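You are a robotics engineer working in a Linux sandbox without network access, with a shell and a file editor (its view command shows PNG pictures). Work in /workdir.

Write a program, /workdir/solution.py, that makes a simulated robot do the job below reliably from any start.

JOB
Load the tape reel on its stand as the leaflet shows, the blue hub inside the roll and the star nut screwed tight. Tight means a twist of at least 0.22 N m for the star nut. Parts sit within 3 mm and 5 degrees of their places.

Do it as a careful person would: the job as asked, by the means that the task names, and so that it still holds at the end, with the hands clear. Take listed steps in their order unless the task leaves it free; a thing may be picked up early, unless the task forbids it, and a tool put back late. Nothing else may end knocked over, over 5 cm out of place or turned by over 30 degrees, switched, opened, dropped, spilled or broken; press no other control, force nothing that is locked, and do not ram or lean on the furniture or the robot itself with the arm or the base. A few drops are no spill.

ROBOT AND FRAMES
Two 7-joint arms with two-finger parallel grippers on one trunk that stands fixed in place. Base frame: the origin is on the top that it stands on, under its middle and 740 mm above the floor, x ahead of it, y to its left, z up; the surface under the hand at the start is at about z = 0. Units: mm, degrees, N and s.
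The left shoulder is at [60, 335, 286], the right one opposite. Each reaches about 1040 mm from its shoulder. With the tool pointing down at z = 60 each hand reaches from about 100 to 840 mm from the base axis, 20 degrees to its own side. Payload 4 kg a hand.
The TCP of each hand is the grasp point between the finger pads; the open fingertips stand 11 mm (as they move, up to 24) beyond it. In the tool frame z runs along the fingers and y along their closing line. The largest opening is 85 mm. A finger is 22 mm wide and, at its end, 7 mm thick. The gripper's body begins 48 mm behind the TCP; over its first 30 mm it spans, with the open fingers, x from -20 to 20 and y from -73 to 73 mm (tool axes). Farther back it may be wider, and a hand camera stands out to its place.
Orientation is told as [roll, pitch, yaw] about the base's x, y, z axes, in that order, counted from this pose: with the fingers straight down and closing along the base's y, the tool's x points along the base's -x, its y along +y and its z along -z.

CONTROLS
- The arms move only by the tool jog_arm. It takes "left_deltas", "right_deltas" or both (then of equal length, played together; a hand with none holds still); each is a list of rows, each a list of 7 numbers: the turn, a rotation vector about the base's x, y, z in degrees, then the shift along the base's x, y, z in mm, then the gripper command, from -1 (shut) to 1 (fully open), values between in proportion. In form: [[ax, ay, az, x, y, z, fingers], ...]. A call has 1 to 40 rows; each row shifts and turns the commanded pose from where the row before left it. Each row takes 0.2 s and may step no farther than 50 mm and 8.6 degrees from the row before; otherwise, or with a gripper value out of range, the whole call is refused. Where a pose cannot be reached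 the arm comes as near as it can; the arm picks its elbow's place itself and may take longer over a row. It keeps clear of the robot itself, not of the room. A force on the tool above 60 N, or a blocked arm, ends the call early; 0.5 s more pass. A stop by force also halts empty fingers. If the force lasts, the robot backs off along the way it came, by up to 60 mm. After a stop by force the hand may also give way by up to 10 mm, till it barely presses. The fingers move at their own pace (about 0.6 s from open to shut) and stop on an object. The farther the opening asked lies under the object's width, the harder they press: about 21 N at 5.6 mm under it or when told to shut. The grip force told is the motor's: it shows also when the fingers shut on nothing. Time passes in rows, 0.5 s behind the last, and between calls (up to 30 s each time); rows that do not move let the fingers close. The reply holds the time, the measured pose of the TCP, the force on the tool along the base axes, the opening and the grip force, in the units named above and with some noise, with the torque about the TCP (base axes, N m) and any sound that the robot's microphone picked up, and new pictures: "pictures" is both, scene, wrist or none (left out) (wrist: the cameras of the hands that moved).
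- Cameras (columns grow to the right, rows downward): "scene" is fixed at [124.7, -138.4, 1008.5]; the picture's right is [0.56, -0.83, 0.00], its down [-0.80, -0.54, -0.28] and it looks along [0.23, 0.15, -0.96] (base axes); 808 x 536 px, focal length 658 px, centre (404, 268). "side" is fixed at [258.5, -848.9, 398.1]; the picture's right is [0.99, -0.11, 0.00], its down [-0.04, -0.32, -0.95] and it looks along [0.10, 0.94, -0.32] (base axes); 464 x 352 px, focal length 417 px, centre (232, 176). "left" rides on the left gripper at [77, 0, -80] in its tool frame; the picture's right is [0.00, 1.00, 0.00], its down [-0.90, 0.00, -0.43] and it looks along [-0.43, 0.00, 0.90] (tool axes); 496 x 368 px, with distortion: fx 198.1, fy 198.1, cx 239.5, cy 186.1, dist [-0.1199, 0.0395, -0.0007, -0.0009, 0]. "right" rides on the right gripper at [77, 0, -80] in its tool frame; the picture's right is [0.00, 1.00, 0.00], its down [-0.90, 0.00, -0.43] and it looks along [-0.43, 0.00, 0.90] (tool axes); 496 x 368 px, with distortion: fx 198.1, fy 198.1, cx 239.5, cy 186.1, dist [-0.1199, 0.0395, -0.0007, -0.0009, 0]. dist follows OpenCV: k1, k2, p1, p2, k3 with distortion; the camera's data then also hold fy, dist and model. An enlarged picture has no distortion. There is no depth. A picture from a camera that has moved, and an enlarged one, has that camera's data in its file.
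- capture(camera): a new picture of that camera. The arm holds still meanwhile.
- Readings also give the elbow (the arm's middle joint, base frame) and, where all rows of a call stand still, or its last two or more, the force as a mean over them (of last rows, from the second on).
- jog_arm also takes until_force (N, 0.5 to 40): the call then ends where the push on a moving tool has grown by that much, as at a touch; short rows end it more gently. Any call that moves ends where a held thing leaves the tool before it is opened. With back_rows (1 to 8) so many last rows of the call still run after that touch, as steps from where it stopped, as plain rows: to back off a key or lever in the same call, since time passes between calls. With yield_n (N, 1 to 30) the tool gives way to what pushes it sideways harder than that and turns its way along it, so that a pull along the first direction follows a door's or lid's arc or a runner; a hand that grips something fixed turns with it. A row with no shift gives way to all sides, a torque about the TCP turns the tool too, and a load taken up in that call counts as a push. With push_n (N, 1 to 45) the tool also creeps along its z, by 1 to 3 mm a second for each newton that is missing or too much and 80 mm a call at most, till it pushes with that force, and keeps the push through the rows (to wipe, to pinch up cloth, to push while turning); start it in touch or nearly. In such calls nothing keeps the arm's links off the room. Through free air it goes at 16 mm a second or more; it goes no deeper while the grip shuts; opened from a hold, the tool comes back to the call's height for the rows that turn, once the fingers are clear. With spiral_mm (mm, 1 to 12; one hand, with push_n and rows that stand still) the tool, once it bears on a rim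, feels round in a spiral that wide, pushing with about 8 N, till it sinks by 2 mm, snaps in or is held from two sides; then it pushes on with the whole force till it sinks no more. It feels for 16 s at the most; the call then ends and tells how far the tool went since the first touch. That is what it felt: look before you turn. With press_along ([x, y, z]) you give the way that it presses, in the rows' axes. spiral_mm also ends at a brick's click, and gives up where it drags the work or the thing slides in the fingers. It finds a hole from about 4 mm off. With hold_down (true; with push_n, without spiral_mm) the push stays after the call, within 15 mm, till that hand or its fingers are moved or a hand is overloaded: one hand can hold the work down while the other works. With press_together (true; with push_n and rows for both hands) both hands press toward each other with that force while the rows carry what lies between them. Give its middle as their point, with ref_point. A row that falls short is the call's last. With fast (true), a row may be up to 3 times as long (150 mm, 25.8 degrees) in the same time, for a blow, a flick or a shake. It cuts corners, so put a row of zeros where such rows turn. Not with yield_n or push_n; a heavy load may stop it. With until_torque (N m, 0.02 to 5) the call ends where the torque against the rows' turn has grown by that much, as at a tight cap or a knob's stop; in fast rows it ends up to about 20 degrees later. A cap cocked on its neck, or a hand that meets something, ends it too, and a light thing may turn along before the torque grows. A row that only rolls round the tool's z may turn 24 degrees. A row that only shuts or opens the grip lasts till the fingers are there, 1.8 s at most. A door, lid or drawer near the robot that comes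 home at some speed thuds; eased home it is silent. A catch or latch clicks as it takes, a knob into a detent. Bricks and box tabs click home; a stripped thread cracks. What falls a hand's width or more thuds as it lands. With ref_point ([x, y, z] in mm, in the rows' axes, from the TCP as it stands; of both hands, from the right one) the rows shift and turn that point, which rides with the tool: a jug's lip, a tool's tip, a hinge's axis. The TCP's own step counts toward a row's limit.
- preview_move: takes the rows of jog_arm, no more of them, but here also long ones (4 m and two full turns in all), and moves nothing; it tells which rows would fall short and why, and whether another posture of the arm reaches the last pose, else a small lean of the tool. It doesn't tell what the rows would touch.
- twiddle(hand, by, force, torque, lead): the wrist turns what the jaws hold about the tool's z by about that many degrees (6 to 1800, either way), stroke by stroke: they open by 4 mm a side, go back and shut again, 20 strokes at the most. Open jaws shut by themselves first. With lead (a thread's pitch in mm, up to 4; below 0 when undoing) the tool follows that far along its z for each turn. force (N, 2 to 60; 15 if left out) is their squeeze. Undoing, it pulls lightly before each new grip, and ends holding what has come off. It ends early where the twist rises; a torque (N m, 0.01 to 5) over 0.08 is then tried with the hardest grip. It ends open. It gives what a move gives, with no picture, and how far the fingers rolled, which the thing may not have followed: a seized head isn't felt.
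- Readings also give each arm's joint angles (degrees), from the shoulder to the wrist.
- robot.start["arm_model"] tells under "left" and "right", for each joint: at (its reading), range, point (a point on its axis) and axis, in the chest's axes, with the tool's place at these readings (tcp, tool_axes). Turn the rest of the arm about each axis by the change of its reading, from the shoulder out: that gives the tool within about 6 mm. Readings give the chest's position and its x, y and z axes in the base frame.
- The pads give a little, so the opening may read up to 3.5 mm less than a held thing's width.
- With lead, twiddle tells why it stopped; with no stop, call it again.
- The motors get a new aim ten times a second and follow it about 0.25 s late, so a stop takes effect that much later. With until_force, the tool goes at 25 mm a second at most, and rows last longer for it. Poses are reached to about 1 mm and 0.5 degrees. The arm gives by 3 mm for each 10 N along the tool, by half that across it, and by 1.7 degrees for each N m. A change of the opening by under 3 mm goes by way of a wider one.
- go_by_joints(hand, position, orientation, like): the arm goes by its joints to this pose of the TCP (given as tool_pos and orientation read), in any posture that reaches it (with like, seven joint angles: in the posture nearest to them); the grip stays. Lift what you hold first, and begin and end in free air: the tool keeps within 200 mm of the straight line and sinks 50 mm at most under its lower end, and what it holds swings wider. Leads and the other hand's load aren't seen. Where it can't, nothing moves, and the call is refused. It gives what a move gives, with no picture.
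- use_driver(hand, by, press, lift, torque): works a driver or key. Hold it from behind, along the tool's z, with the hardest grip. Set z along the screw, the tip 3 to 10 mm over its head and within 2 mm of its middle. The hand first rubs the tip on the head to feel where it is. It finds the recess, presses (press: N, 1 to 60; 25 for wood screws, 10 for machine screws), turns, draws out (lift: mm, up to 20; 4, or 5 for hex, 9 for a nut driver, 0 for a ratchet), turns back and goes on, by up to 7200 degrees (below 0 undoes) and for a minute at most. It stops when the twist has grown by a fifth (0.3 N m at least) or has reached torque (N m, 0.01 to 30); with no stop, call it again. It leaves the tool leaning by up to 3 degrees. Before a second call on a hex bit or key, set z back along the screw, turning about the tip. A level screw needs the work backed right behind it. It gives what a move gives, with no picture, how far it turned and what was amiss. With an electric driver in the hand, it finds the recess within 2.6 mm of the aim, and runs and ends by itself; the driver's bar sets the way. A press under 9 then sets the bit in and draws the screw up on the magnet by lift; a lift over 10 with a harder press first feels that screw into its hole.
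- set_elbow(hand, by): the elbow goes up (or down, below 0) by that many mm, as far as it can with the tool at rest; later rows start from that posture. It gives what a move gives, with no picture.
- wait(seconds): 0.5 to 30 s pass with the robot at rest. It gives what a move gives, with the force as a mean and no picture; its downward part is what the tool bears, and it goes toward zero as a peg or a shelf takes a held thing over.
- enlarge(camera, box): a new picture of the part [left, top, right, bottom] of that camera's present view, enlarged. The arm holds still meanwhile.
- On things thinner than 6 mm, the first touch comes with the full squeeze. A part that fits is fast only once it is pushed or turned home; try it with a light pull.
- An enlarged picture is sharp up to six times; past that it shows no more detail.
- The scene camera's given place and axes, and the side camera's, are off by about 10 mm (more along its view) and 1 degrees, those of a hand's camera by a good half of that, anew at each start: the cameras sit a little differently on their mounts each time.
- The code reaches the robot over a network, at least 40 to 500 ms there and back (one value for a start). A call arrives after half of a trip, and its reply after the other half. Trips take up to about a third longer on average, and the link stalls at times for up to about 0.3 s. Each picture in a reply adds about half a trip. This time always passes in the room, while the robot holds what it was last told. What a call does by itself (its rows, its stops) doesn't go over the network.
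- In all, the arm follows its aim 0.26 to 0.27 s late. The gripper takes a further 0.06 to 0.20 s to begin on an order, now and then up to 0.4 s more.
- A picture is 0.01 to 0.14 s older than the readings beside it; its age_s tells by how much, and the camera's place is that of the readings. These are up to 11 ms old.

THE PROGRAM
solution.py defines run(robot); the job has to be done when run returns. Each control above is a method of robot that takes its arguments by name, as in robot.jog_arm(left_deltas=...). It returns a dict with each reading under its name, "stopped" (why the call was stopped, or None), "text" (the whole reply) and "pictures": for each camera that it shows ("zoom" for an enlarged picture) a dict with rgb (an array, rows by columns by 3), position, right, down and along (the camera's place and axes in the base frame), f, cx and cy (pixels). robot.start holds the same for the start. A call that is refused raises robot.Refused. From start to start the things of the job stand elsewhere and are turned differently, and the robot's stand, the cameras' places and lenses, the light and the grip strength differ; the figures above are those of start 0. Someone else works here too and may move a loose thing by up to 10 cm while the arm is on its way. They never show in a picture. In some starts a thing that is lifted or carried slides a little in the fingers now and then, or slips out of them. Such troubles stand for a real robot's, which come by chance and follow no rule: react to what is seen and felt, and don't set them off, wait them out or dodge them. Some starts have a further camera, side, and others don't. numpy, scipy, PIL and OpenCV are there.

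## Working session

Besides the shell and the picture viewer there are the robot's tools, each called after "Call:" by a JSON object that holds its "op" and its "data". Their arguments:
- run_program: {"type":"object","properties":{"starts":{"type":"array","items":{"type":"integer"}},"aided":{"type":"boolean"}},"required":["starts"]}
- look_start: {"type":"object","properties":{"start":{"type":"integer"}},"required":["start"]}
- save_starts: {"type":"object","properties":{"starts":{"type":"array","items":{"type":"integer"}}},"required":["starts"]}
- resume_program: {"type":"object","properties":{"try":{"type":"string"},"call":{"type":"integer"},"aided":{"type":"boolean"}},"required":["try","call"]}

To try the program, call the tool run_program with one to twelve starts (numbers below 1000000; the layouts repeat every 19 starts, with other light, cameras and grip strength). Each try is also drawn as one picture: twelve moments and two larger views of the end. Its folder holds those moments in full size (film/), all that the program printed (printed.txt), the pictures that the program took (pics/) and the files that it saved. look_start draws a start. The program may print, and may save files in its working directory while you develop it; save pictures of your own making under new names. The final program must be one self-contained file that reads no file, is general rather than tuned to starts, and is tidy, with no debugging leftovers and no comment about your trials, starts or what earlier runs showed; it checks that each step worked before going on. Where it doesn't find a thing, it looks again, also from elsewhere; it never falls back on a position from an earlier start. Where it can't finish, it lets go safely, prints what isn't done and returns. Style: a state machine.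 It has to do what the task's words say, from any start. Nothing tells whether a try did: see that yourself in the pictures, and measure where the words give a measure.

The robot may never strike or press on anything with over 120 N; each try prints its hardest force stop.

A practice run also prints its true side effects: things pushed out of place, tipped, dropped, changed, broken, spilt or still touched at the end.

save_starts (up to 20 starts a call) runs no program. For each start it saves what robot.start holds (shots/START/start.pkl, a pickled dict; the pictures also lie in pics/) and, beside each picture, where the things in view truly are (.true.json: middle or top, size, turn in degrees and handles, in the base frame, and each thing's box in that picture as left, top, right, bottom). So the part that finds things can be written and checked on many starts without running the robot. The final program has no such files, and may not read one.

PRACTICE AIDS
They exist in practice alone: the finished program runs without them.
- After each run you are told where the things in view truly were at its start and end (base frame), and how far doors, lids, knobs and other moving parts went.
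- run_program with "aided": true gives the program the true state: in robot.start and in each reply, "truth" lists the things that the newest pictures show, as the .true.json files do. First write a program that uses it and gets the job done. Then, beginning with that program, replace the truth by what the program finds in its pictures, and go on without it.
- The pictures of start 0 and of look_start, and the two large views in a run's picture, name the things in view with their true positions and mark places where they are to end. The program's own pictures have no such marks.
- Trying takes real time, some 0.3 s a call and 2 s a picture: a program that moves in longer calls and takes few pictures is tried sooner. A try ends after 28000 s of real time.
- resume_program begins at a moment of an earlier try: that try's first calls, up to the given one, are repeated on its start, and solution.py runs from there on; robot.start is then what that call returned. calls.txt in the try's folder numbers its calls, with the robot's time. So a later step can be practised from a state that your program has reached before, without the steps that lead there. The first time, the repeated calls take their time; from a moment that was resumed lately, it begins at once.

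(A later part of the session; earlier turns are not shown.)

```bash
cd /workdir; for k in 10 9; do echo "#### $k"; grep -e engage -e 'turned [Ns]' -e pulled -e TRIAL -e undone -e '!!' -e 'on spindle' -e twist runs/019_start$k/log.txt | cut -c1-170; done;  for k in 13 3; do echo "#### $k"; grep -e engage -e 'turned [Ns]' -e TRIAL -e '!!' runs/019_start$k/log.txt | cut -c1-150; done; grep places runs/019_start9/log.txt; grep -A22 short runs/019_start10/log.txt | head -30 | cut -c1-200
```

```text
#### 10
[53 128s] engage [  0.15  -0.07 100.07] [ 0.5 -0.2 -0.4] [-0.04 -0.04 -0.04]
[54 132s] turned None [-0.13 -0.89 99.47] [-1.  -0.8  3.9] [ 0.03 -0.01  0.02] -120.0 [([540.0, 18.0, 110.0], -94.0, 0)]
[55 135s] pulled True [-0.13 -0.88 99.47] [-0.2 -1.  -0.9] [-0.03 -0.05 -0.01] [([540.0, 18.0, 110.0], -94.0, 0)]
[56 135s] TRIAL [0. 0.] True [([540.0, 18.0, 110.0], -94.0, 0)]
[58 144s] undone False [539.94  17.99 107.77]
[64 152s] engage [ -0.    -0.08 100.16] [-1.6  0.6 -0.2] [ 0.02 -0.02  0.05]
[65 156s] turned None [-0.01 -0.59 99.56] [-3.5  0.9  4.5] [0.01 0.01 0.03] -120.20000000000002 [([540.0, 18.0, 110.0], -94.0, 0)]
[66 159s] pulled True [-0.06 -0.63 99.56] [-1.1 -0.6 -1.2] [-0.02 -0.03  0.03] [([540.0, 18.0, 110.0], -94.0, 0)]
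[67 159s] TRIAL [1. 0.] True [([540.0, 18.0, 110.0], -94.0, 0)]
[69 169s] undone False [539.66  18.33 107.76]
[75 176s] engage [ -0.07   0.11 101.68] [-0.6  0.4 -0.2] [0.01 0.   0.01]
[76 180s] turned None [-0.21 -0.78 99.98] [-1.3 -2.4  3.5] [0.04 0.03 0.04] -119.9 [([540.0, 18.0, 110.0], -93.0, 0)]
[77 183s] pulled False [-0.22 -0.74 99.98] [ 1.5 -3.9 -4.3] [ 0.04 -0.04  0.02] [([540.0, 18.0, 110.0], -93.0, 0)]
[78 183s] TRIAL [0.  1.5] False [([540.0, 18.0, 110.0], -93.0, 0)]
[85 196s] engage [ -0.06  -0.21 100.31] [ 3.5 -1.1 -0.4] [-0.01 -0.02  0.02]
[86 200s] turned None [-0.2  -0.39 99.81] [ 1.4 -0.7  4.6] [0.08 0.11 0.02] -119.9 [([540.0, 18.0, 110.0], -93.0, 0)]
[87 203s] pulled True [-0.19 -0.49 99.81] [ 2.7 -0.1  1. ] [ 0.02 -0.02 -0.02] [([540.0, 18.0, 110.0], -93.0, 0)]
[88 203s] TRIAL [-2.  0.] True [([540.0, 18.0, 110.0], -93.0, 0)]
[90 212s] undone False [538.16  18.35 107.91]
[96 219s] engage [-0.22 -0.28 99.75] [0.2 2.2 0.2] [ 0.07  0.   -0.03]
[97 223s] turned None [-0.03 -0.12 99.15] [-1.1  5.8  5.6] [-0.24  0.07  0.03] -120.00000000000003 [([540.0, 18.0, 110.0], -93.0, 0)]
[98 226s] pulled False [-0.03 -0.12 99.15] [ 1.9  1.9 -4.7] [-0.05 -0.04 -0.02] [([540.0, 18.0, 110.0], -93.0, 0)]
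[99 226s] TRIAL [ 0.  -2.5] False [([540.0, 18.0, 110.0], -93.0, 0)]
[102 231s] !! thread: the left arm fell short of [539.  18. 141.]
[109 241s] !! set_down: the star nut sticks on the spindle
[112 243s] on spindle [ 0.26 -0.39  7.86  0.    0.   27.73] 0.93 [([540.0, 18.0, 110.0], -94.0, 0)]
[141 440s] twiddle the twist at the wrist rose to the torque asked for [539.47  17.63 122.3 ] -52 64.5 87.0 3 [([540.0, 18.0, 101.0], 38.0, 0)]
[143 443s] twist [ 0.01 -0.02  0.06] stopped in row 3 (left hand): the torque grew by the amount asked; the commanded pose is now the measured one 43.5 156.0
[152 458s] !! The reel is loaded and the star nut is tight.
#### 9
[55 117s] engage [ 0.5   0.28 99.4 ] [ 1.2 -1.4  0. ] [ 0.06 -0.05 -0.01]
[56 120s] turned None [ 0.23 -0.13 98.9 ] [-1.3 -3.5  4.1] [0.05 0.02 0.04] -120.0 [([282.0, 140.0, 110.0], 79.0, 0)]
[57 123s] pulled True [ 0.23 -0.13 98.9 ] [0.9 0.6 0.1] [-0.01  0.    0.02] [([282.0, 140.0, 110.0], 79.0, 0)]
[58 123s] TRIAL [0. 0.] True [([282.0, 140.0, 110.0], 79.0, 0)]
[60 131s] undone False [283.21 139.7  106.3 ]
[66 138s] engage [ 0.51  0.19 99.59] [-0.1  0.5  0.6] [0.03 0.03 0.  ]
[67 142s] turned None [-0.1  -0.59 98.99] [-2.5 -2.5  3.1] [-0.01  0.03  0.04] -119.80000000000001 [([282.0, 140.0, 110.0], 79.0, 0)]
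[68 144s] pulled True [-0.11 -0.59 98.99] [-0.9 -0.6  0.3] [0.01 0.   0.02] [([282.0, 140.0, 110.0], 79.0, 0)]
[69 144s] TRIAL [1. 0.] True [([282.0, 140.0, 110.0], 79.0, 0)]
[71 153s] undone False [283.27 140.73 107.19]
[77 160s] engage [ 0.56  0.26 99.46] [-1.1 -3.5 -0.3] [ 0.    0.01 -0.02]
[78 164s] turned None [-0.13 -0.52 99.07] [ 0.3 -5.6 -0.3] [ 0.15  0.15 -0.01] -119.80000000000001 [([282.0, 140.0, 110.0], 80.0, 0)]
[79 165s] pulled True [-0.14 -0.47 99.07] [ 2.  -3.8 -0.2] [ 0.    0.05 -0.02] [([282.0, 140.0, 110.0], 79.0, 0)]
[80 165s] TRIAL [0.  1.5] True [([282.0, 140.0, 110.0], 79.0, 0)]
[82 174s] undone False [282.43 141.25 107.07]
[88 180s] engage [  0.3    0.37 100.09] [ 2.1 -0.3  0.2] [-0.04 -0.03  0.01]
[89 184s] turned None [ 0.38 -0.09 99.49] [ 3.7 -0.7  3.6] [ 0.04  0.17 -0.02] -119.69999999999999 [([282.0, 140.0, 110.0], 79.0, 0)]
[90 186s] pulled True [ 0.38 -0.09 99.49] [ 2.8 -0.5 -1.6] [ 0.02  0.04 -0.04] [([282.0, 140.0, 110.0], 79.0, 0)]
[91 186s] TRIAL [-2.  0.] True [([282.0, 140.0, 110.0], 79.0, 0)]
[93 194s] undone False [279.95 140.05 107.29]
[101 203s] engage [  0.6   -2.86 100.33] [ 0.  -0.1 -0.4] [0.02 0.01 0.  ]
[102 207s] turned None [  0.37  -3.37 100.23] [-0.6  0.6  3.7] [0.07 0.06 0.01] -120.0 [([282.0, 137.0, 111.0], 79.0, 1)]
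[103 210s] pulled False [  0.22  -2.68 104.83] [ 0.1 -0.4  0.2] [ 0.   -0.01 -0.01] [([282.0, 137.0, 116.0], 79.0, 1)]
[104 210s] TRIAL [ 0.  -2.5] False [([282.0, 137.0, 116.0], 79.0, 1)]
[111 221s] engage [  3.61  -0.22 100.5 ] [ 0.2  0.6 -0.2] [0.01 0.04 0.02]
[112 224s] turned None [  4.14  -0.6  100.6 ] [-0.3 -0.5  3.8] [-0.02  0.04 -0.02] -120.49999999999999 [([286.0, 139.0, 111.0], 79.0, 0)]
[113 227s] pulled False [  2.64  -1.1  105.2 ] [-0.3  0.3  0.4] [ 0.01 -0.02  0.01] [([285.0, 139.0, 116.0], 79.0, 0)]
[114 227s] TRIAL [3. 0.] False [([284.0, 139.0, 116.0], 79.0, 0)]
[120 237s] engage [ 0.09  0.11 99.49] [0.2 0.1 0.3] [ 0.01  0.   -0.01]
[121 241s] turned None [ 0.27 -0.09 98.7 ] [-1.9  1.4  3.8] [0.   0.01 0.01] -120.1 [([282.0, 140.0, 110.0], 79.0, 0)]
[122 244s] pulled True [ 0.27 -0.09 98.8 ] [-0.7  0.2 -1.2] [ 0.03  0.04 -0.02] [([282.0, 140.0, 110.0], 79.0, 0)]
[123 244s] TRIAL [0. 0.] True [([282.0, 140.0, 110.0], 79.0, 0)]
[125 252s] undone False [282.69 138.9  106.7 ]
[131 259s] engage [ 0.2   0.17 99.42] [-0.1 -1.   0.6] [0.05 0.02 0.03]
[132 263s] turned None [ 0.19 -0.04 98.92] [2.7 0.3 5.5] [0.05 0.05 0.04] -119.80000000000001 [([282.0, 140.0, 110.0], 79.0, 0)]
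[133 265s] pulled True [ 0.29 -0.04 98.92] [ 0.  -0.1 -0.7] [ 0.02  0.01 -0.03] [([282.0, 140.0, 110.0], 79.0, 0)]
[134 265s] TRIAL [-0.7  0.7] True [([282.0, 140.0, 110.0], 79.0, 0)]
[136 274s] undone False [281.94 139.8  106.52]
[136 274s] !! thread: end
[144 288s] !! Not done: star nut
#### 13
[76 150s] engage [ 0.17  0.12 99.37] [-0.4  0.1 -1.3] [-0.05 -0.02 -0.03]
[77 153s] turned None [ 0.12  0.26 98.77] [1.3 0.7 5. ] [0.05 0.06 0.04] -119.8 [([332.0, 90.0, 110.0], 139.0, 0)]
[79 156s] TRIAL [0. 0.] True [([332.0, 90.0, 110.0], 139.0, 0)]
[89 174s] engage [-0.1   0.18 99.25] [ 0.1  0.4 -0.7] [-0.1   0.   -0.04]
[90 178s] turned None [ 0.1   0.22 98.75] [-0.9  0.8  5.8] [0.01 0.06 0.01] -120.1 [([332.0, 90.0, 110.0], 139.0, 0)]
[92 181s] TRIAL [1. 0.] True [([332.0, 90.0, 110.0], 139.0, 0)]
[100 197s] engage [ 0.07  0.14 99.25] [ 0.7 -0.6 -0.6] [-0.04 -0.02  0.  ]
[101 201s] turned None [ 0.23  0.16 98.65] [-0.6 -0.3  3.9] [0.   0.01 0.02] -119.89999999999995 [([332.0, 90.0, 110.0], 139.0, 0)]
[103 204s] TRIAL [0.  1.5] True [([332.0, 90.0, 110.0], 139.0, 0)]
[111 220s] engage [-0.08 -0.1  99.21] [ 3.1 -0.3  0.6] [ 0.03  0.01 -0.04]
[112 224s] turned None [-0.07  0.18 98.61] [5.4 3.5 5.4] [ 0.06 -0.05 -0.01] -119.9 [([332.0, 90.0, 110.0], 139.0, 0)]
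[114 226s] TRIAL [-2.  0.] True [([332.0, 90.0, 110.0], 139.0, 0)]
[124 244s] engage [ -0.32  -2.79 100.1 ] [-1.  0.  1.] [ 0.02  0.02 -0.02]
[125 248s] turned None [ -0.39  -4.19 100.  ] [-1.2  1.3  5. ] [0.04 0.01 0.05] -120.3 [([331.0, 86.0, 111.0], 139.0, 0)]
[127 251s] TRIAL [ 0.  -2.5] False [([331.0, 86.0, 115.0], 139.0, 0)]
[134 263s] engage [  2.75   0.8  100.67] [-0.1  0.3  0.6] [-0.03  0.04  0.02]
[135 267s] turned None [ 0.11  0.49 99.37] [-4.3  1.2  3.1] [ 0.   -0.07  0.04] -119.99999999999999 [([332.0, 90.0, 110.0], 139.0, 0)]
[137 270s] TRIAL [3. 0.] False [([334.0, 89.0, 117.0], 139.0, 0)]
[144 282s] engage [ 0.09 -0.27 99.48] [-0.5  1.5 -0.2] [-0.01  0.05  0.01]
[145 286s] turned None [-0.1   0.41 98.68] [0.9 3.  2.8] [0.   0.05 0.04] -119.79999999999998 [([332.0, 90.0, 110.0], 139.0, 0)]
[147 288s] TRIAL [0. 0.] True [([332.0, 90.0, 110.0], 139.0, 0)]
[155 304s] engage [ -0.49   0.17 100.63] [ 0.2 -0.3 -1.3] [0.04 0.02 0.  ]
[156 308s] turned None [ 0.12  0.24 98.62] [4.3 2.9 1.9] [-0.01  0.07  0.01] -119.79999999999998 [([332.0, 90.0, 110.0], 139.0, 0)]
[158 311s] TRIAL [-0.7  0.7] True [([332.0, 90.0, 110.0], 139.0, 0)]
[160 320s] !! thread: end
[168 335s] !! Not done: star nut
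#### 3
[55 121s] engage [  0.58   0.3  100.14] [-0.4 -0.2 -0.4] [-0.03  0.    0.01]
[56 125s] turned None [-0.19 -0.49 99.64] [-3.1 -0.9  2.4] [ 0.04  0.02 -0.01] -120.4 [([332.0, 90.0, 110.0], -41.0, 0)]
[58 128s] TRIAL [0. 0.] True [([332.0, 90.0, 110.0], -41.0, 0)]
[66 144s] engage [ 0.76  0.4  99.94] [-0.4 -0.6  0.1] [-0.02  0.01  0.  ]
[67 148s] turned None [-0.22 -0.81 99.44] [-4.  -2.3  3.6] [ 0.07 -0.01  0.03] -120.19999999999999 [([332.0, 90.0, 110.0], -42.0, 0)]
[69 151s] TRIAL [1. 0.] True [([332.0, 90.0, 110.0], -42.0, 0)]
[77 167s] engage [  0.79   0.97 102.07] [-0.2 -0.3 -0.6] [ 0.   -0.01  0.03]
[78 170s] turned None [-0.33 -0.72 99.87] [-4.1 -4.2  5.1] [-0.14  0.15  0.06] -119.99999999999999 [([332.0, 90.0, 110.0], -41.0, 0)]
[80 173s] TRIAL [0.  1.5] True [([332.0, 90.0, 110.0], -41.0, 0)]
[88 189s] engage [ -1.97  -0.48 101.37] [-0.2  0.4  0.5] [ 0.   -0.02  0.03]
[89 193s] turned None [-0.49 -0.49 99.87] [ 2.9 -1.4  1.3] [-0.03 -0.14  0.01] -120.0 [([332.0, 90.0, 110.0], -41.0, 0)]
[91 195s] TRIAL [-2.  0.] True [([332.0, 90.0, 110.0], -41.0, 0)]
[99 211s] engage [  0.29  -2.53 100.75] [-0.7  0.3 -0.8] [ 0.    0.   -0.02]
[100 215s] turned None [-0.17 -0.18 99.65] [-0.9  3.6  3.3] [ 0.19 -0.06  0.07] -120.30000000000001 [([332.0, 90.0, 110.0], -42.0, 0)]
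[102 218s] TRIAL [ 0.  -2.5] True [([332.0, 90.0, 110.0], -42.0, 0)]
[110 234s] engage [  3.1   -0.54 100.68] [ 0.1 -0.1  0.2] [ 0.02 -0.01  0.03]
[111 238s] turned None [  3.37  -1.19 100.58] [ 0.2 -0.2  3.9] [0.02 0.04 0.02] -120.19999999999999 [([335.0, 89.0, 111.0], -42.0, 0)]
[113 241s] TRIAL [3. 0.] False [([335.0, 90.0, 115.0], -42.0, 0)]
[120 252s] engage [  0.49   0.01 100.01] [0.1 0.1 0.6] [ 0.04 -0.02  0.03]
[121 256s] turned None [-0.11 -0.41 99.21] [ 0.1 -0.4  6.4] [0.04 0.11 0.02] -120.09999999999998 [([332.0, 90.0, 110.0], -42.0, 0)]
[123 258s] TRIAL [0. 0.] True [([332.0, 90.0, 110.0], -42.0, 0)]
[132 276s] engage [ 0.18  0.2  99.86] [ 0.7 -0.2  0.1] [ 0.01 -0.02  0.  ]
[133 279s] turned None [-0.02 -0.13 99.06] [ 1.8 -1.7  4.4] [-0.16  0.19  0.02] -120.1 [([332.0, 90.0, 110.0], -42.0, 0)]
[135 282s] TRIAL [-0.7  0.7] True [([332.0, 90.0, 110.0], -42.0, 0)]
[139 295s] !! thread: end
[147 310s] !! Not done: star nut
[36 77s] places {'grey f': [279, 463], 'white ': [318, -283], 'tape r': [384, 295], 'blue h': [399, 157], 'cork r': [188, 225], 'star n': [284, -8], 'thrust': [376, -60]}
[36 77s] places {'grey f': [270, 463], 'white ': [318, -286], 'tape r': [381, 295], 'blue h': [396, 160], 'cork r': [184, 223], 'star n': [282, -10], 'thrust': [374, -62]}
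[36 77s] places {'grey f': [270, 463], 'white ': [324, -286], 'tape r': [381, 295], 'blue h': [402, 139], 'cork r': [192, 219], 'star n': [290, -18], 'thrust': [380, -64]}
[100 228s] short [539.37  17.83 140.64] time_s: 228.1
left_tool_pos: [540.1, 18.1, 129.8]
left_orientation: [-0.1, -0.2, 86.8]
left_contact_force: [4.8, -1.1, -16.9]
left_ft_torque: [-0.11, -0.17, -0.04]
left_finger_gap: 42.7
left_grip_force: 41.4
left_joint angles: [21.0, 46.9, -23.5, 72.8, 19.1, 64.1, 47.0]
left_elbow: [347.3, 227.2, 575.3]
right_tool_pos: [255.3, -320.1, 389.8]
right_orientation: [0.1, -0.1, -176.2]
right_contact_force: [0.2, 0.0, 0.6]
right_ft_torque: [0.0, 0.01, 0.01]
right_finger_gap: 85.4
right_grip_force: 0.1
right_joint angles: [1.8, -16.3, -0.5, 104.6, -0.1, 91.9, 1.5]
right_elbow: [-57.9, -337.1, 688.1]
left joints allow a turn about the tool's z of: [150.0, -270.0]
chest position: [0.1, 0.1, 285.8]
chest axes: [[1.0, 0.0, -0.0003], [0.0, 1.0, 0.0], [0.0003, 0.0, 1.0]]
[102 231s] short [539.37  17.83 140.64] time_s: 231.2
left_tool_pos: [540.2, 18.1, 130.0]
left_orientation: [0.3, -0.2, 86.5]
left_contact_force: [9.7, -2.8, -27.7]
left_ft_torque: [-0.27, -0.5, -0.01]
left_finger_gap: 42.7
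left_grip_force: 41.6
left_joint angles: [23.7, 46.2, -18.0, 72.4, 14.4, 63.9, 50.6]
left_elbow: [338.4, 213.1, 580.1]
right_tool_pos: [255.3, -320.1, 389.7]
```

```bash
cd /workdir && ls w runs | head -80 && cat w/build.sh && cat w/p1.py
```

```text
runs:
002_start0
003_start0
004_start0
005_start0
006_start0
007_start0
008_start0
009_start0
010_start0
011_start0
012_start0
012_start18
012_start2
012_start8
013_start0
014_start0
015_start0
016_start1
016_start18
016_start2
016_start8
017_start10
017_start11
017_start12
017_start13
017_start14
017_start18
017_start3
017_start4
017_start5
017_start6
017_start7
017_start9
018_start10
019_start10
019_start13
019_start3
019_start9

w:
a.py
b.py
build.sh
c.py
cal.py
cal2.py
collect.py
d.py
dev.py
e.py
f.py
g.py
h.py
i.py
j.py
k.py
lay.py
leaf.png
lib0.py
m0.png
m1.png
m2.png
m3.png
m4.png
p1.py
p1_old.py
p2.py
p2_old.py
p3.py
parts.pkl
refit.py
rim.py
show.py
side.png
stands.pkl
t.png
tiles.pkl
wrong.py
x_nut.py
#!/bin/bash
cd /workdir
if [ "$1" = final ]; then cat w/p1.py w/p2.py w/p3.py | grep -v '# dev$' > solution.py
else cat w/p1.py w/p2.py w/p3.py w/dev.py > solution.py; fi
python -c "import ast;ast.parse(open('/workdir/solution.py').read())" && wc -l solution.py
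"""Load the tape reel on its stand and tighten the star nut.

Lengths are in mm, angles in degrees and forces in N, all in the base frame unless told otherwise.
A part's pose is [x, y, z, tilt about x, tilt about y, yaw] of the middle of its underside.
"""
import copy
from dataclasses import dataclass
from enum import Enum, auto

import cv2
import numpy as np
from scipy.optimize import least_squares
from scipy.spatial.transform import Rotation

# --------------------------------------------------------------------- the work

PLATE_HALF, PLATE_TOP = (60.0, 45.0), 12.0      # the stand's plate
SOCKET_HALF, SOCKET_Z = (49.0, 34.0), 14.6      # the sockets of its four screws
SPINDLE_RADIUS, SPINDLE_TOP = 6.0, 100.5
THREAD_PITCH = 1.75
TIGHT = 0.35                                    # N m, well over the 0.22 asked for
LOBE_CIRCLE, LOBE_RADIUS = 17.5, 6.5            # the star nut's lobes
WINDOW_CIRCLE, WINDOW_RADIUS = 46.0, 11.2       # the white flange's windows
LEAFLET_TOP = 265.0


@dataclass(frozen=True)
class Part:
    name: str
    colour: str
    face: tuple        # inner radius, outer radius and height of its main face
    radius: float
    height: float
    rims: tuple        # radius, height and number of points (few, if faint) of each circle seen from above
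    width: float       # opening of the fingers that hold it
    tip: float         # height of the fingertips over its underside
    entry: float       # height of its underside where it meets what guides it
    seat: float        # height of its underside on the stand


CORK = Part("cork ring", "cork", (9, 22, 10), 24, 10, ((24, 10, 72), (6.2, 9.7, 40)), 48, 2.5, 100.5, 30)
GREY = Part("grey flange", "pale", (22, 63, 3), 66, 16,
            ((65.8, 3.3, 72), (14.6, 15.2, 18), (6.3, 15.6, 48)), 30, 5.5, 100.5, 40)
ROLL = Part("tape roll", "red", (43, 54, 20), 56, 20,
            ((56, 19.2, 72), (41, 20.3, 72), (37.9, 20.3, 72)), 53, 5.0, 47, 43)
HUB = Part("blue hub", "blue", (17, 35, 20), 37.5, 34,
           ((37.2, 20.5, 72), (15, 33.5, 24), (6.1, 34, 40)), 30, 22.5, 87, 43)
WHITE = Part("white flange", "pale", (59, 64, 3), 66, 16,
             ((66, 3.5, 72), (22, 15.7, 24), (15.1, 16.2, 72)), 44, 5.5, 77, 63)
COLLAR = Part("thrust collar", "pale", (9, 20, 12), 22, 12, ((21.75, 11.9, 72), (6.55, 11.8, 40)), 44, 2.5, 100.5, 79)
NUT = Part("star nut", "neutral", (8, 18, 20), 24, 22, ((6.35, 21.1, 40),), 43, 8.0, 100.5, 91)
ORDER = (CORK, GREY, ROLL, HUB, WHITE, COLLAR, NUT)
FOOT = {CORK: 0.8, ROLL: 1.3, HUB: 3.5, COLLAR: 0.8}    # height of the lower edge of the outer wall


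def unit(angle):
    a = np.radians(angle)
    return np.stack([np.cos(a), np.sin(a)], -1)


def azimuth(v):
    return float(np.degrees(np.arctan2(v[1], v[0])))


def at(xy, z):
    xy = np.asarray(xy, float)[..., :2]
    return np.concatenate([xy, np.broadcast_to(np.asarray(z, float), xy.shape[:-1])[..., None]], -1)


def norm(v):
    return float(np.linalg.norm(v))


def apart(a, b):
    """The level distance between places."""
    return np.linalg.norm(np.asarray(a, float)[..., :2] - np.asarray(b, float)[..., :2], axis=-1)


def turn(rotvec):
    return Rotation.from_rotvec(rotvec, degrees=True).as_matrix()


def hand_axes(yaw, lean=0.0, roll=0.0):
    """The hand's own frame: z runs up the fingers, y along their closing line, -x to the camera."""
    return Rotation.from_euler("xyz", [roll, lean, yaw], degrees=True).as_matrix()


def fingertips(gap):
    """How far the fingertips stand beyond the TCP at this opening."""
    return float(np.interp(gap, (0, 18, 30, 48, 60, 72, 85), (24, 24.3, 23.7, 21.5, 19, 15.6, 11)))


# ----------------------------------------------------------------------- vision

CAMERA_PLACE = np.array([-77.0, 0.0, 80.0])     # in the hand's frame
CAMERA_AXES = np.array([[0.0, 0.902, 0.432], [1.0, 0.0, 0.0], [0.0, 0.432, -0.902]])


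class Camera:
    """Where a picture was taken from; a hand's camera also has a mount error and fingers in view."""

    def __init__(self, picture, mount=np.zeros(6), gap=None):
        self.given = (np.array(picture["position"], float),
                      np.stack([picture["right"], picture["down"], picture["along"]], 1))
        self.f = float(picture["f"])
        self.centre = np.array([picture["cx"], picture["cy"]]) - 0.5
        self.size = np.array(picture["rgb"].shape[1::-1])
        self.dist = picture.get("dist")
        self.gap = gap
        self.posts = []                 # upright cylinders that may hide something: (xy, radius, top)
        self.hand = self.given[1] @ CAMERA_AXES.T
        self.tcp = self.given[0] - self.hand @ CAMERA_PLACE
        self.remount(mount)

    def remount(self, mount):
        """Correct the given camera by a shift and a turn in its own axes."""
        position, axes = self.given
        self.position = position + axes @ mount[:3]
        self.axes = axes @ turn(mount[3:])

    def from_hand(self):
        """The same, with all places told in the hand's frame."""
        other = copy.copy(self)
        other.position, other.axes = (self.position - self.tcp) @ self.hand, self.hand.T @ self.axes
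        other.shows = lambda points: self.shows(self.tcp + points @ self.hand.T)
        return other

    def project(self, points):
        local = (np.asarray(points, float) - self.position) @ self.axes
        s = np.clip(local[..., :2] / np.maximum(local[..., 2:], 1e-3), -3, 3)
        if self.dist is not None:
            k1, k2, p1, p2, k3 = self.dist
            x, y = s[..., 0], s[..., 1]
            r2 = x * x + y * y
            gain = 1 + r2 * (k1 + r2 * (k2 + r2 * k3))
            s = np.stack([x * gain + 2 * p1 * x * y + p2 * (r2 + 2 * x * x),
                          y * gain + 2 * p2 * x * y + p1 * (r2 + 2 * y * y)], -1)
        return self.centre + self.f * s

    def shows(self, points):
        """Which points lie in the picture, and not behind the hand's fingers or a post."""
        pixels = self.project(points)
        seen = np.all((pixels > 1) & (pixels < self.size - 2), -1)
        if self.gap is not None:
            eye = (self.position - self.tcp) @ self.hand
            rays = (points - self.position) @ self.hand
            for x in (-12.0, 0.0, 12.0):
                share = np.minimum((x - eye[0]) / np.maximum(rays[..., 0], 1e-3), 1)
                p = eye + share[..., None] * rays
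                beside = (np.abs(p[..., 1]) > self.gap / 2 - 1.5) & (p[..., 2] > -fingertips(self.gap) - 2)
                seen &= ~((p[..., 0] > -12.5) & (beside | (p[..., 2] > 35)))
        for xy, radius, top in self.posts:
            rays = self.position - points
            nearest = np.sum((xy[:2] - points[..., :2]) * rays[..., :2], -1) / apart(rays, (0, 0)) ** 2
            share = np.clip(nearest, 0, np.maximum(top - points[..., 2], 0) / rays[..., 2])
            seen &= (apart(points + share[..., None] * rays, xy) > radius + 1.5) | (points[..., 2] > top)
        return seen

    def scale(self, point):
        """Pixels for each mm at that point."""
        return self.f / max((np.asarray(point) - self.position) @ self.axes[:, 2], 1.0)


class View(Camera):
    """A picture with its camera. Its tint is log(blue/red), log(blue/green) and log(brightness),
    each less that of the table."""

    def __init__(self, picture, mount=np.zeros(6), gap=None):
        super().__init__(picture, mount, gap)
        soft = cv2.GaussianBlur(picture["rgb"].astype(np.float32), (0, 0), 0.8) + 8
        red, green, blue = cv2.split(np.log(soft))
        tint = cv2.merge([blue - red, blue - green, np.log(soft.mean(2))])
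        bluish = (tint[..., 0] > 0.22) & (tint[..., 1] > 0.03) & (tint[..., 1] < 0.3) & (tint[..., 2] > 4)
        table = np.median(tint[bluish], 0) if bluish.mean() > 0.02 else (0.41, 0.15, 5.0)
        self.tint = tint - np.float32(table)
        self.picture = picture  # dev

    def blank(self, points, radius):
        """Leave out what lies in and behind balls round these points."""
        for point in points:
            if self.scale(point) * radius < self.size[1] / 2:
                middle = tuple(int(x) for x in self.project(point))
                cv2.circle(self.tint, middle, int(radius * self.scale(point)), (np.nan,) * 3, -1)

    def sample(self, pixels):
        """The tint at a 2-D array of pixels."""
        return cv2.remap(self.tint, pixels.astype(np.float32), None, cv2.INTER_LINEAR, borderMode=cv2.BORDER_REPLICATE)

    def colours(self, points):
        """For each colour class, which of the points (a 2-D array of them) show it."""
        u, v, light = np.moveaxis(self.sample(self.project(points)), -1, 0)
        neutral = (u < -0.21) & (u > -0.72) & (v > -0.36) & (v < 0.02)
        classes = {"table": (u >= -0.21) & (v < 0.12) & (v > -0.13) & (light > -0.75),
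                   "blue": (u > -0.05) & (v >= 0.12),
                   "red": (u <= -0.65) & (v > -0.24),
                   "cork": (u <= -0.72) & (v <= -0.3),
                   "neutral": neutral | ((light < -0.75) & (u < 0) & (u > -0.72)),
                   "pale": neutral & (light > -0.45),
                   "dark": light < -0.38,
                   "any": np.isfinite(light)}
        seen = self.shows(points)
        return {name: (mask & seen).astype(np.float32) for name, mask in classes.items()}


def ground_grid(centre, half, pitch):
    steps = pitch * np.arange(-np.ceil(half / pitch), np.ceil(half / pitch) + 1)
    return np.stack(np.meshgrid(centre[0] + steps, centre[1] + steps, indexing="ij"), -1)


def spread(image, kernel):
    """The mean of an image under a kernel, at every place."""
    return cv2.filter2D(image, -1, (kernel / kernel.sum()).astype(np.float32), borderType=cv2.BORDER_CONSTANT)


def ring_mean(image, inner, outer, pitch):
    r = apart(ground_grid((0, 0), outer, pitch), (0, 0))
    return spread(image, (r >= inner) & (r <= outer))


def peak(score):
    return np.unravel_index(score.argmax(), score.shape)


def find_part(view, part, centre, half):
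    """Places within half of centre where the part's colour lies in its shape, best first: (score, xy)."""
    pitch = 2.0 if part.radius < 30 or half < 200 else 3.0
    grid = ground_grid(centre, half + part.radius + 20, pitch)
    colours = view.colours(at(grid, part.face[2]))

    def share(colour, inner, outer):
        return ring_mean(colours[colour], inner, outer, pitch) / np.maximum(ring_mean(colours["any"], inner, outer, pitch), 0.75)

    fill = share(part.colour, *part.face[:2])
    around = share("table", part.radius + 5, part.radius + 16)
    score = fill + 0.3 * around - 0.5 * share(part.colour, part.radius + 2, part.radius + 9)
    valid = (fill > 0.55) & (around > 0.3)
    if part in (GREY, WHITE):
        windows = share("table", WINDOW_CIRCLE - 6, WINDOW_CIRCLE + 6)
        valid &= (windows < 0.12) & (fill > 0.75) if part is GREY else (windows > 0.15) & (windows < 0.6)
        valid &= share(part.colour, 24, 32) > 0.6
    if part in (COLLAR, NUT):
        dark = np.minimum(share("dark", 11, 22), 0.3)
        score -= dark if part is COLLAR else 0.3 - dark
        valid &= (around > 0.5) & (share("table", 13, 17) < 0.2)
    score[~valid | (apart(grid, centre) > half)] = 0
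    matches = []
    while score.max() > 0.6 and len(matches) < 8:
        matches.append((float(score.max()), grid[peak(score)]))
        score[apart(grid, matches[-1][1]) < part.radius + 15] = 0
    return matches


def outline(part, pose, eye):
    """Points on the edges of a part that show from eye, and their outward normals, in its own frame."""
    eye = pose_axes(pose).T @ (eye - pose[:3])
    pieces = []

    def arc(centre, radius, angles, near, far):
        out = unit(angles)
        xy = np.asarray(centre) + radius * out
        pieces.append(np.c_[at(xy, np.where(np.sum((eye[:2] - xy) * out, 1) > 0, near, far)), at(out, 0)])

    for radius, z, count in part.rims:
        arc((0, 0), radius, np.arange(count) * 360 / count, z, z)
    if part in FOOT:
        angles = np.arange(0, 360, 5.0)
        wall_seen = (unit(angles) @ eye[:2] - part.radius) / norm(eye) * part.face[2]
        arc((0, 0), part.radius, angles[wall_seen > 2.0], FOOT[part], FOOT[part])
    for angle in range(0, 360, 60):
        if part is NUT:
            arc(LOBE_CIRCLE * unit(angle), LOBE_RADIUS, angle + np.arange(-60, 61, 10.0), 9.0, 19.5)
        if part is WHITE:
            arc(WINDOW_CIRCLE * unit(angle), WINDOW_RADIUS, np.arange(0, 360, 20.0), 3.0, 3.0)
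    return np.hsplit(np.vstack(pieces), 2)


def pose_axes(pose):
    pose = np.asarray(pose)
    return turn(pose[..., 3:6] * (1, 1, 0)) @ turn(pose[..., 3:6] * (0, 0, 1))


def placed(points, pose):
    """Points of a part at one pose, or at each of several."""
    return points @ np.swapaxes(pose_axes(pose), -1, -2) + np.asarray(pose)[..., None, :3]


def contrast(view, part, poses, width):
    """How much of the part's outline has a change of tint across it, for each of the poses."""
    points, normals = outline(part, poses[len(poses) // 2], view.position)
    outer, inner = (view.sample(view.project(placed(points + side * normals, poses))) for side in (width, -width))
    seen = view.shows(placed(points, poses))
    change = np.minimum(np.linalg.norm(outer - inner, axis=-1) / 0.25, 1)
    return np.sum(change * seen, 1) / np.maximum(seen.sum(1), 0.6 * len(points))


def find_edges(view, points, normals, reach):
    """The strongest edge within reach (mm) across each point: its pixel, normal and validity."""
    pixels = view.project(points)
    along = view.project(points + 0.1 * np.cross((0, 0, 1), normals)) - pixels
    along /= np.linalg.norm(along, axis=1, keepdims=True) + 1e-9
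    across = along[:, ::-1] * (1, -1)
    span = max(reach * view.scale(points.mean(0)), 2.0)
    steps = np.linspace(-span - 1, span + 1, 2 * int(2 * span + 2) + 1)
    line = pixels[:, None] + steps[None, :, None] * across[:, None]
    profile = sum(view.sample(line + side * along[:, None]) for side in (-1.5, 0, 1.5)) / 3
    strength = np.linalg.norm(profile[:, 2:] - profile[:, :-2], axis=2)
    left, mid, right = strength[:, :-2], strength[:, 1:-1], strength[:, 2:]
    peaks = np.where((mid >= left) & (mid > right), mid, 0) * np.exp(-0.5 * (steps[2:-2] / span) ** 2)
    rows, best = np.arange(len(points)), peaks.argmax(1)
    a, b, c = left[rows, best], mid[rows, best], right[rows, best]
    shift = steps[best + 2] + (steps[1] - steps[0]) * np.clip(0.5 * (a - c) / (a - 2 * b + c - 1e-9), -1, 1)
    return pixels + shift[:, None] * across, across, peaks[rows, best] > 0.015


def fit_outline(view, part, pose, slack, reaches=(2.5, 1.5, 1.2)):
    """Move a part's outline onto the picture's edges.

    slack tells how far each number of the pose may stray (0: not at all).
    Returns the pose and the share of the outline that lies on an edge.
    """
    start, pose, slack = np.array(pose, float), np.array(pose, float), np.array(slack, float)
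    free = slack > 0
    share = 0.0
    for reach in reaches:
        local, normals = outline(part, pose, view.position)
        points = placed(local, pose)
        scale = view.scale(points.mean(0))
        seen = view.shows(points)
        pixels, across, found = find_edges(view, points, normals @ pose_axes(pose).T, reach)
        use = seen & found
        if use.sum() < 15:
            return start, 0.0

        def misfit(values):
            pose[free] = values
            gaps = np.sum((view.project(placed(local[use], pose)) - pixels[use]) * across[use], 1)
            return np.r_[gaps / scale, 0.3 * (values - start[free]) / slack[free]]

        result = least_squares(misfit, pose[free], loss="cauchy", f_scale=max(reach / 4, 0.5 / scale), max_nfev=15)
        gaps = misfit(result.x)[:use.sum()]
        share = np.sum(np.abs(gaps) < max(0.65, 0.8 / scale)) / max(seen.sum(), 0.6 * len(seen))
    return pose, float(share)


def match_outline(view, part, pose, changes, slack):
    """Try a pose with all combinations of the changes to its six numbers, and refine the likeliest."""
    poses = pose + np.stack(np.meshgrid(*changes, indexing="ij"), -1).reshape(-1, 6)
    score = contrast(view, part, poses, 1.0)
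    fits = [fit_outline(view, part, pose, slack)]
    for _ in range(3):
        best = poses[score.argmax()]
        fits.append(fit_outline(view, part, best, slack))
        score[np.linalg.norm((poses - best) / (3, 3, 5, 9, 9, 12), axis=1) < 1] = 0
    return max(fits, key=lambda fit: fit[1])


def locate(view, part, place, z=0.0):
    """The pose of a level part that lies near place, and how well it fits."""
    star = part in (NUT, WHITE)
    near = np.arange(-9, 9.1, 1.5)
    changes = (near, near, 0, 0, 0, np.arange(0, 60, 7.5) if star else 0)
    return match_outline(view, part, np.r_[place[:2], z, 0, 0, 0], changes, (9, 9, 0, 0, 0, 20 * star))


def locate_on_spindle(view, part, seat):
    """The pose of a level part that is on the spindle at or over its seat, and how well it fits."""
    star = part in (NUT, WHITE)
    changes = (0, 0, np.arange(0, SPINDLE_TOP + 2 - part.seat, 1.5), 0, 0, np.arange(0, 60, 7.5) if star else 0)
    return match_outline(view, part, seat, changes, (0.3, 0.3, 5, 0, 0, 20 * star))


def in_sight(view, part, pose):
    """The share of a part's outline that nothing known hides."""
    return float(view.shows(placed(outline(part, pose, view.position)[0], pose)).mean())


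def find_stand(view, centre, half, yaws=range(0, 180, 6)):
    """The likeliest place of the stand's plate, a pale rectangle on the table: (x, y, yaw, quality)."""
    pitch = 3.0
    grid = ground_grid(centre, half + 90, pitch)
    colours = view.colours(at(grid, PLATE_TOP))
    offsets = ground_grid((0, 0), 90, pitch)
    best = (0, 0, 0, 0)
    for yaw in yaws:
        beyond = np.max(np.abs(offsets @ unit([yaw, yaw + 90]).T) - PLATE_HALF, -1)
        rim = spread(colours["pale"], (beyond < -2) & (beyond > -16))
        corners = spread(colours["pale"], (beyond < -2) & (apart(offsets, (0, 0)) > 58))
        around = spread(colours["table"], (beyond > 3) & (beyond < 14))
        score = np.minimum(rim, corners) * (0.3 + 0.7 * around)
        if score.max() > best[3]:
            best = (*grid[peak(score)], yaw, score.max())
    return np.array(best)


def socket_points(stand):
    corners = np.array([(1, 1), (1, -1), (-1, -1), (-1, 1)]) * SOCKET_HALF
    return at(stand[:2] + corners @ unit([stand[2], stand[2] + 90]), SOCKET_Z)


def find_sockets(view, stand):
    """The pixels of the dark sockets in the stand's screws, by their index."""
    found = {}
    pitch = 0.25
    for index, point in enumerate(socket_points(stand)):
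        grid = at(ground_grid(point, 13, pitch), SOCKET_Z)
        light = view.sample(view.project(grid))[..., 2]
        depth = ring_mean(light, 2.8, 4.0, pitch) - ring_mean(light, 0, 2.0, pitch)
        depth[apart(grid, point) > 7.5] = 0
        if depth.max() < 0.2 or not view.shows(point):
            continue
        middle, level = grid[peak(depth)], np.exp(light)
        for _ in range(3):
            r = apart(grid, middle)
            floor, head = np.median(level[r < 1.2]), np.percentile(level[(r > 2.8) & (r < 3.8)], 30)
            weight = np.clip((head - level) / max(head - floor, 1e-3) - 0.3, 0, 0.4) * (r < 3.3) + 1e-9
            middle = np.tensordot(weight, grid, 2) / weight.sum()
        found[index] = view.project(middle)
    return found


def calibrate(sightings, stand):
    """The hand camera's mount and the stand's place that best explain the sockets seen.

    Returns them with the typical misfit in mm.
    """
    spreads = np.array([6, 6, 6, 0.7, 0.7, 0.7])

    def misfit(values):
        points = socket_points(values[6:])
        gaps = []
        for view, sockets in sightings:
            view.remount(values[:6])
            gaps += [(view.project(points[i]) - pixel) / view.scale(points[i]) for i, pixel in sockets.items()]
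        return np.r_[np.ravel(gaps), 0.08 * values[:6] / spreads]

    result = least_squares(misfit, np.r_[np.zeros(6), stand[:3]])
    result = least_squares(misfit, result.x, loss="cauchy", f_scale=0.25)
    return result.x[:6], result.x[6:], float(np.percentile(np.abs(misfit(result.x)[:-6]), 80))
```

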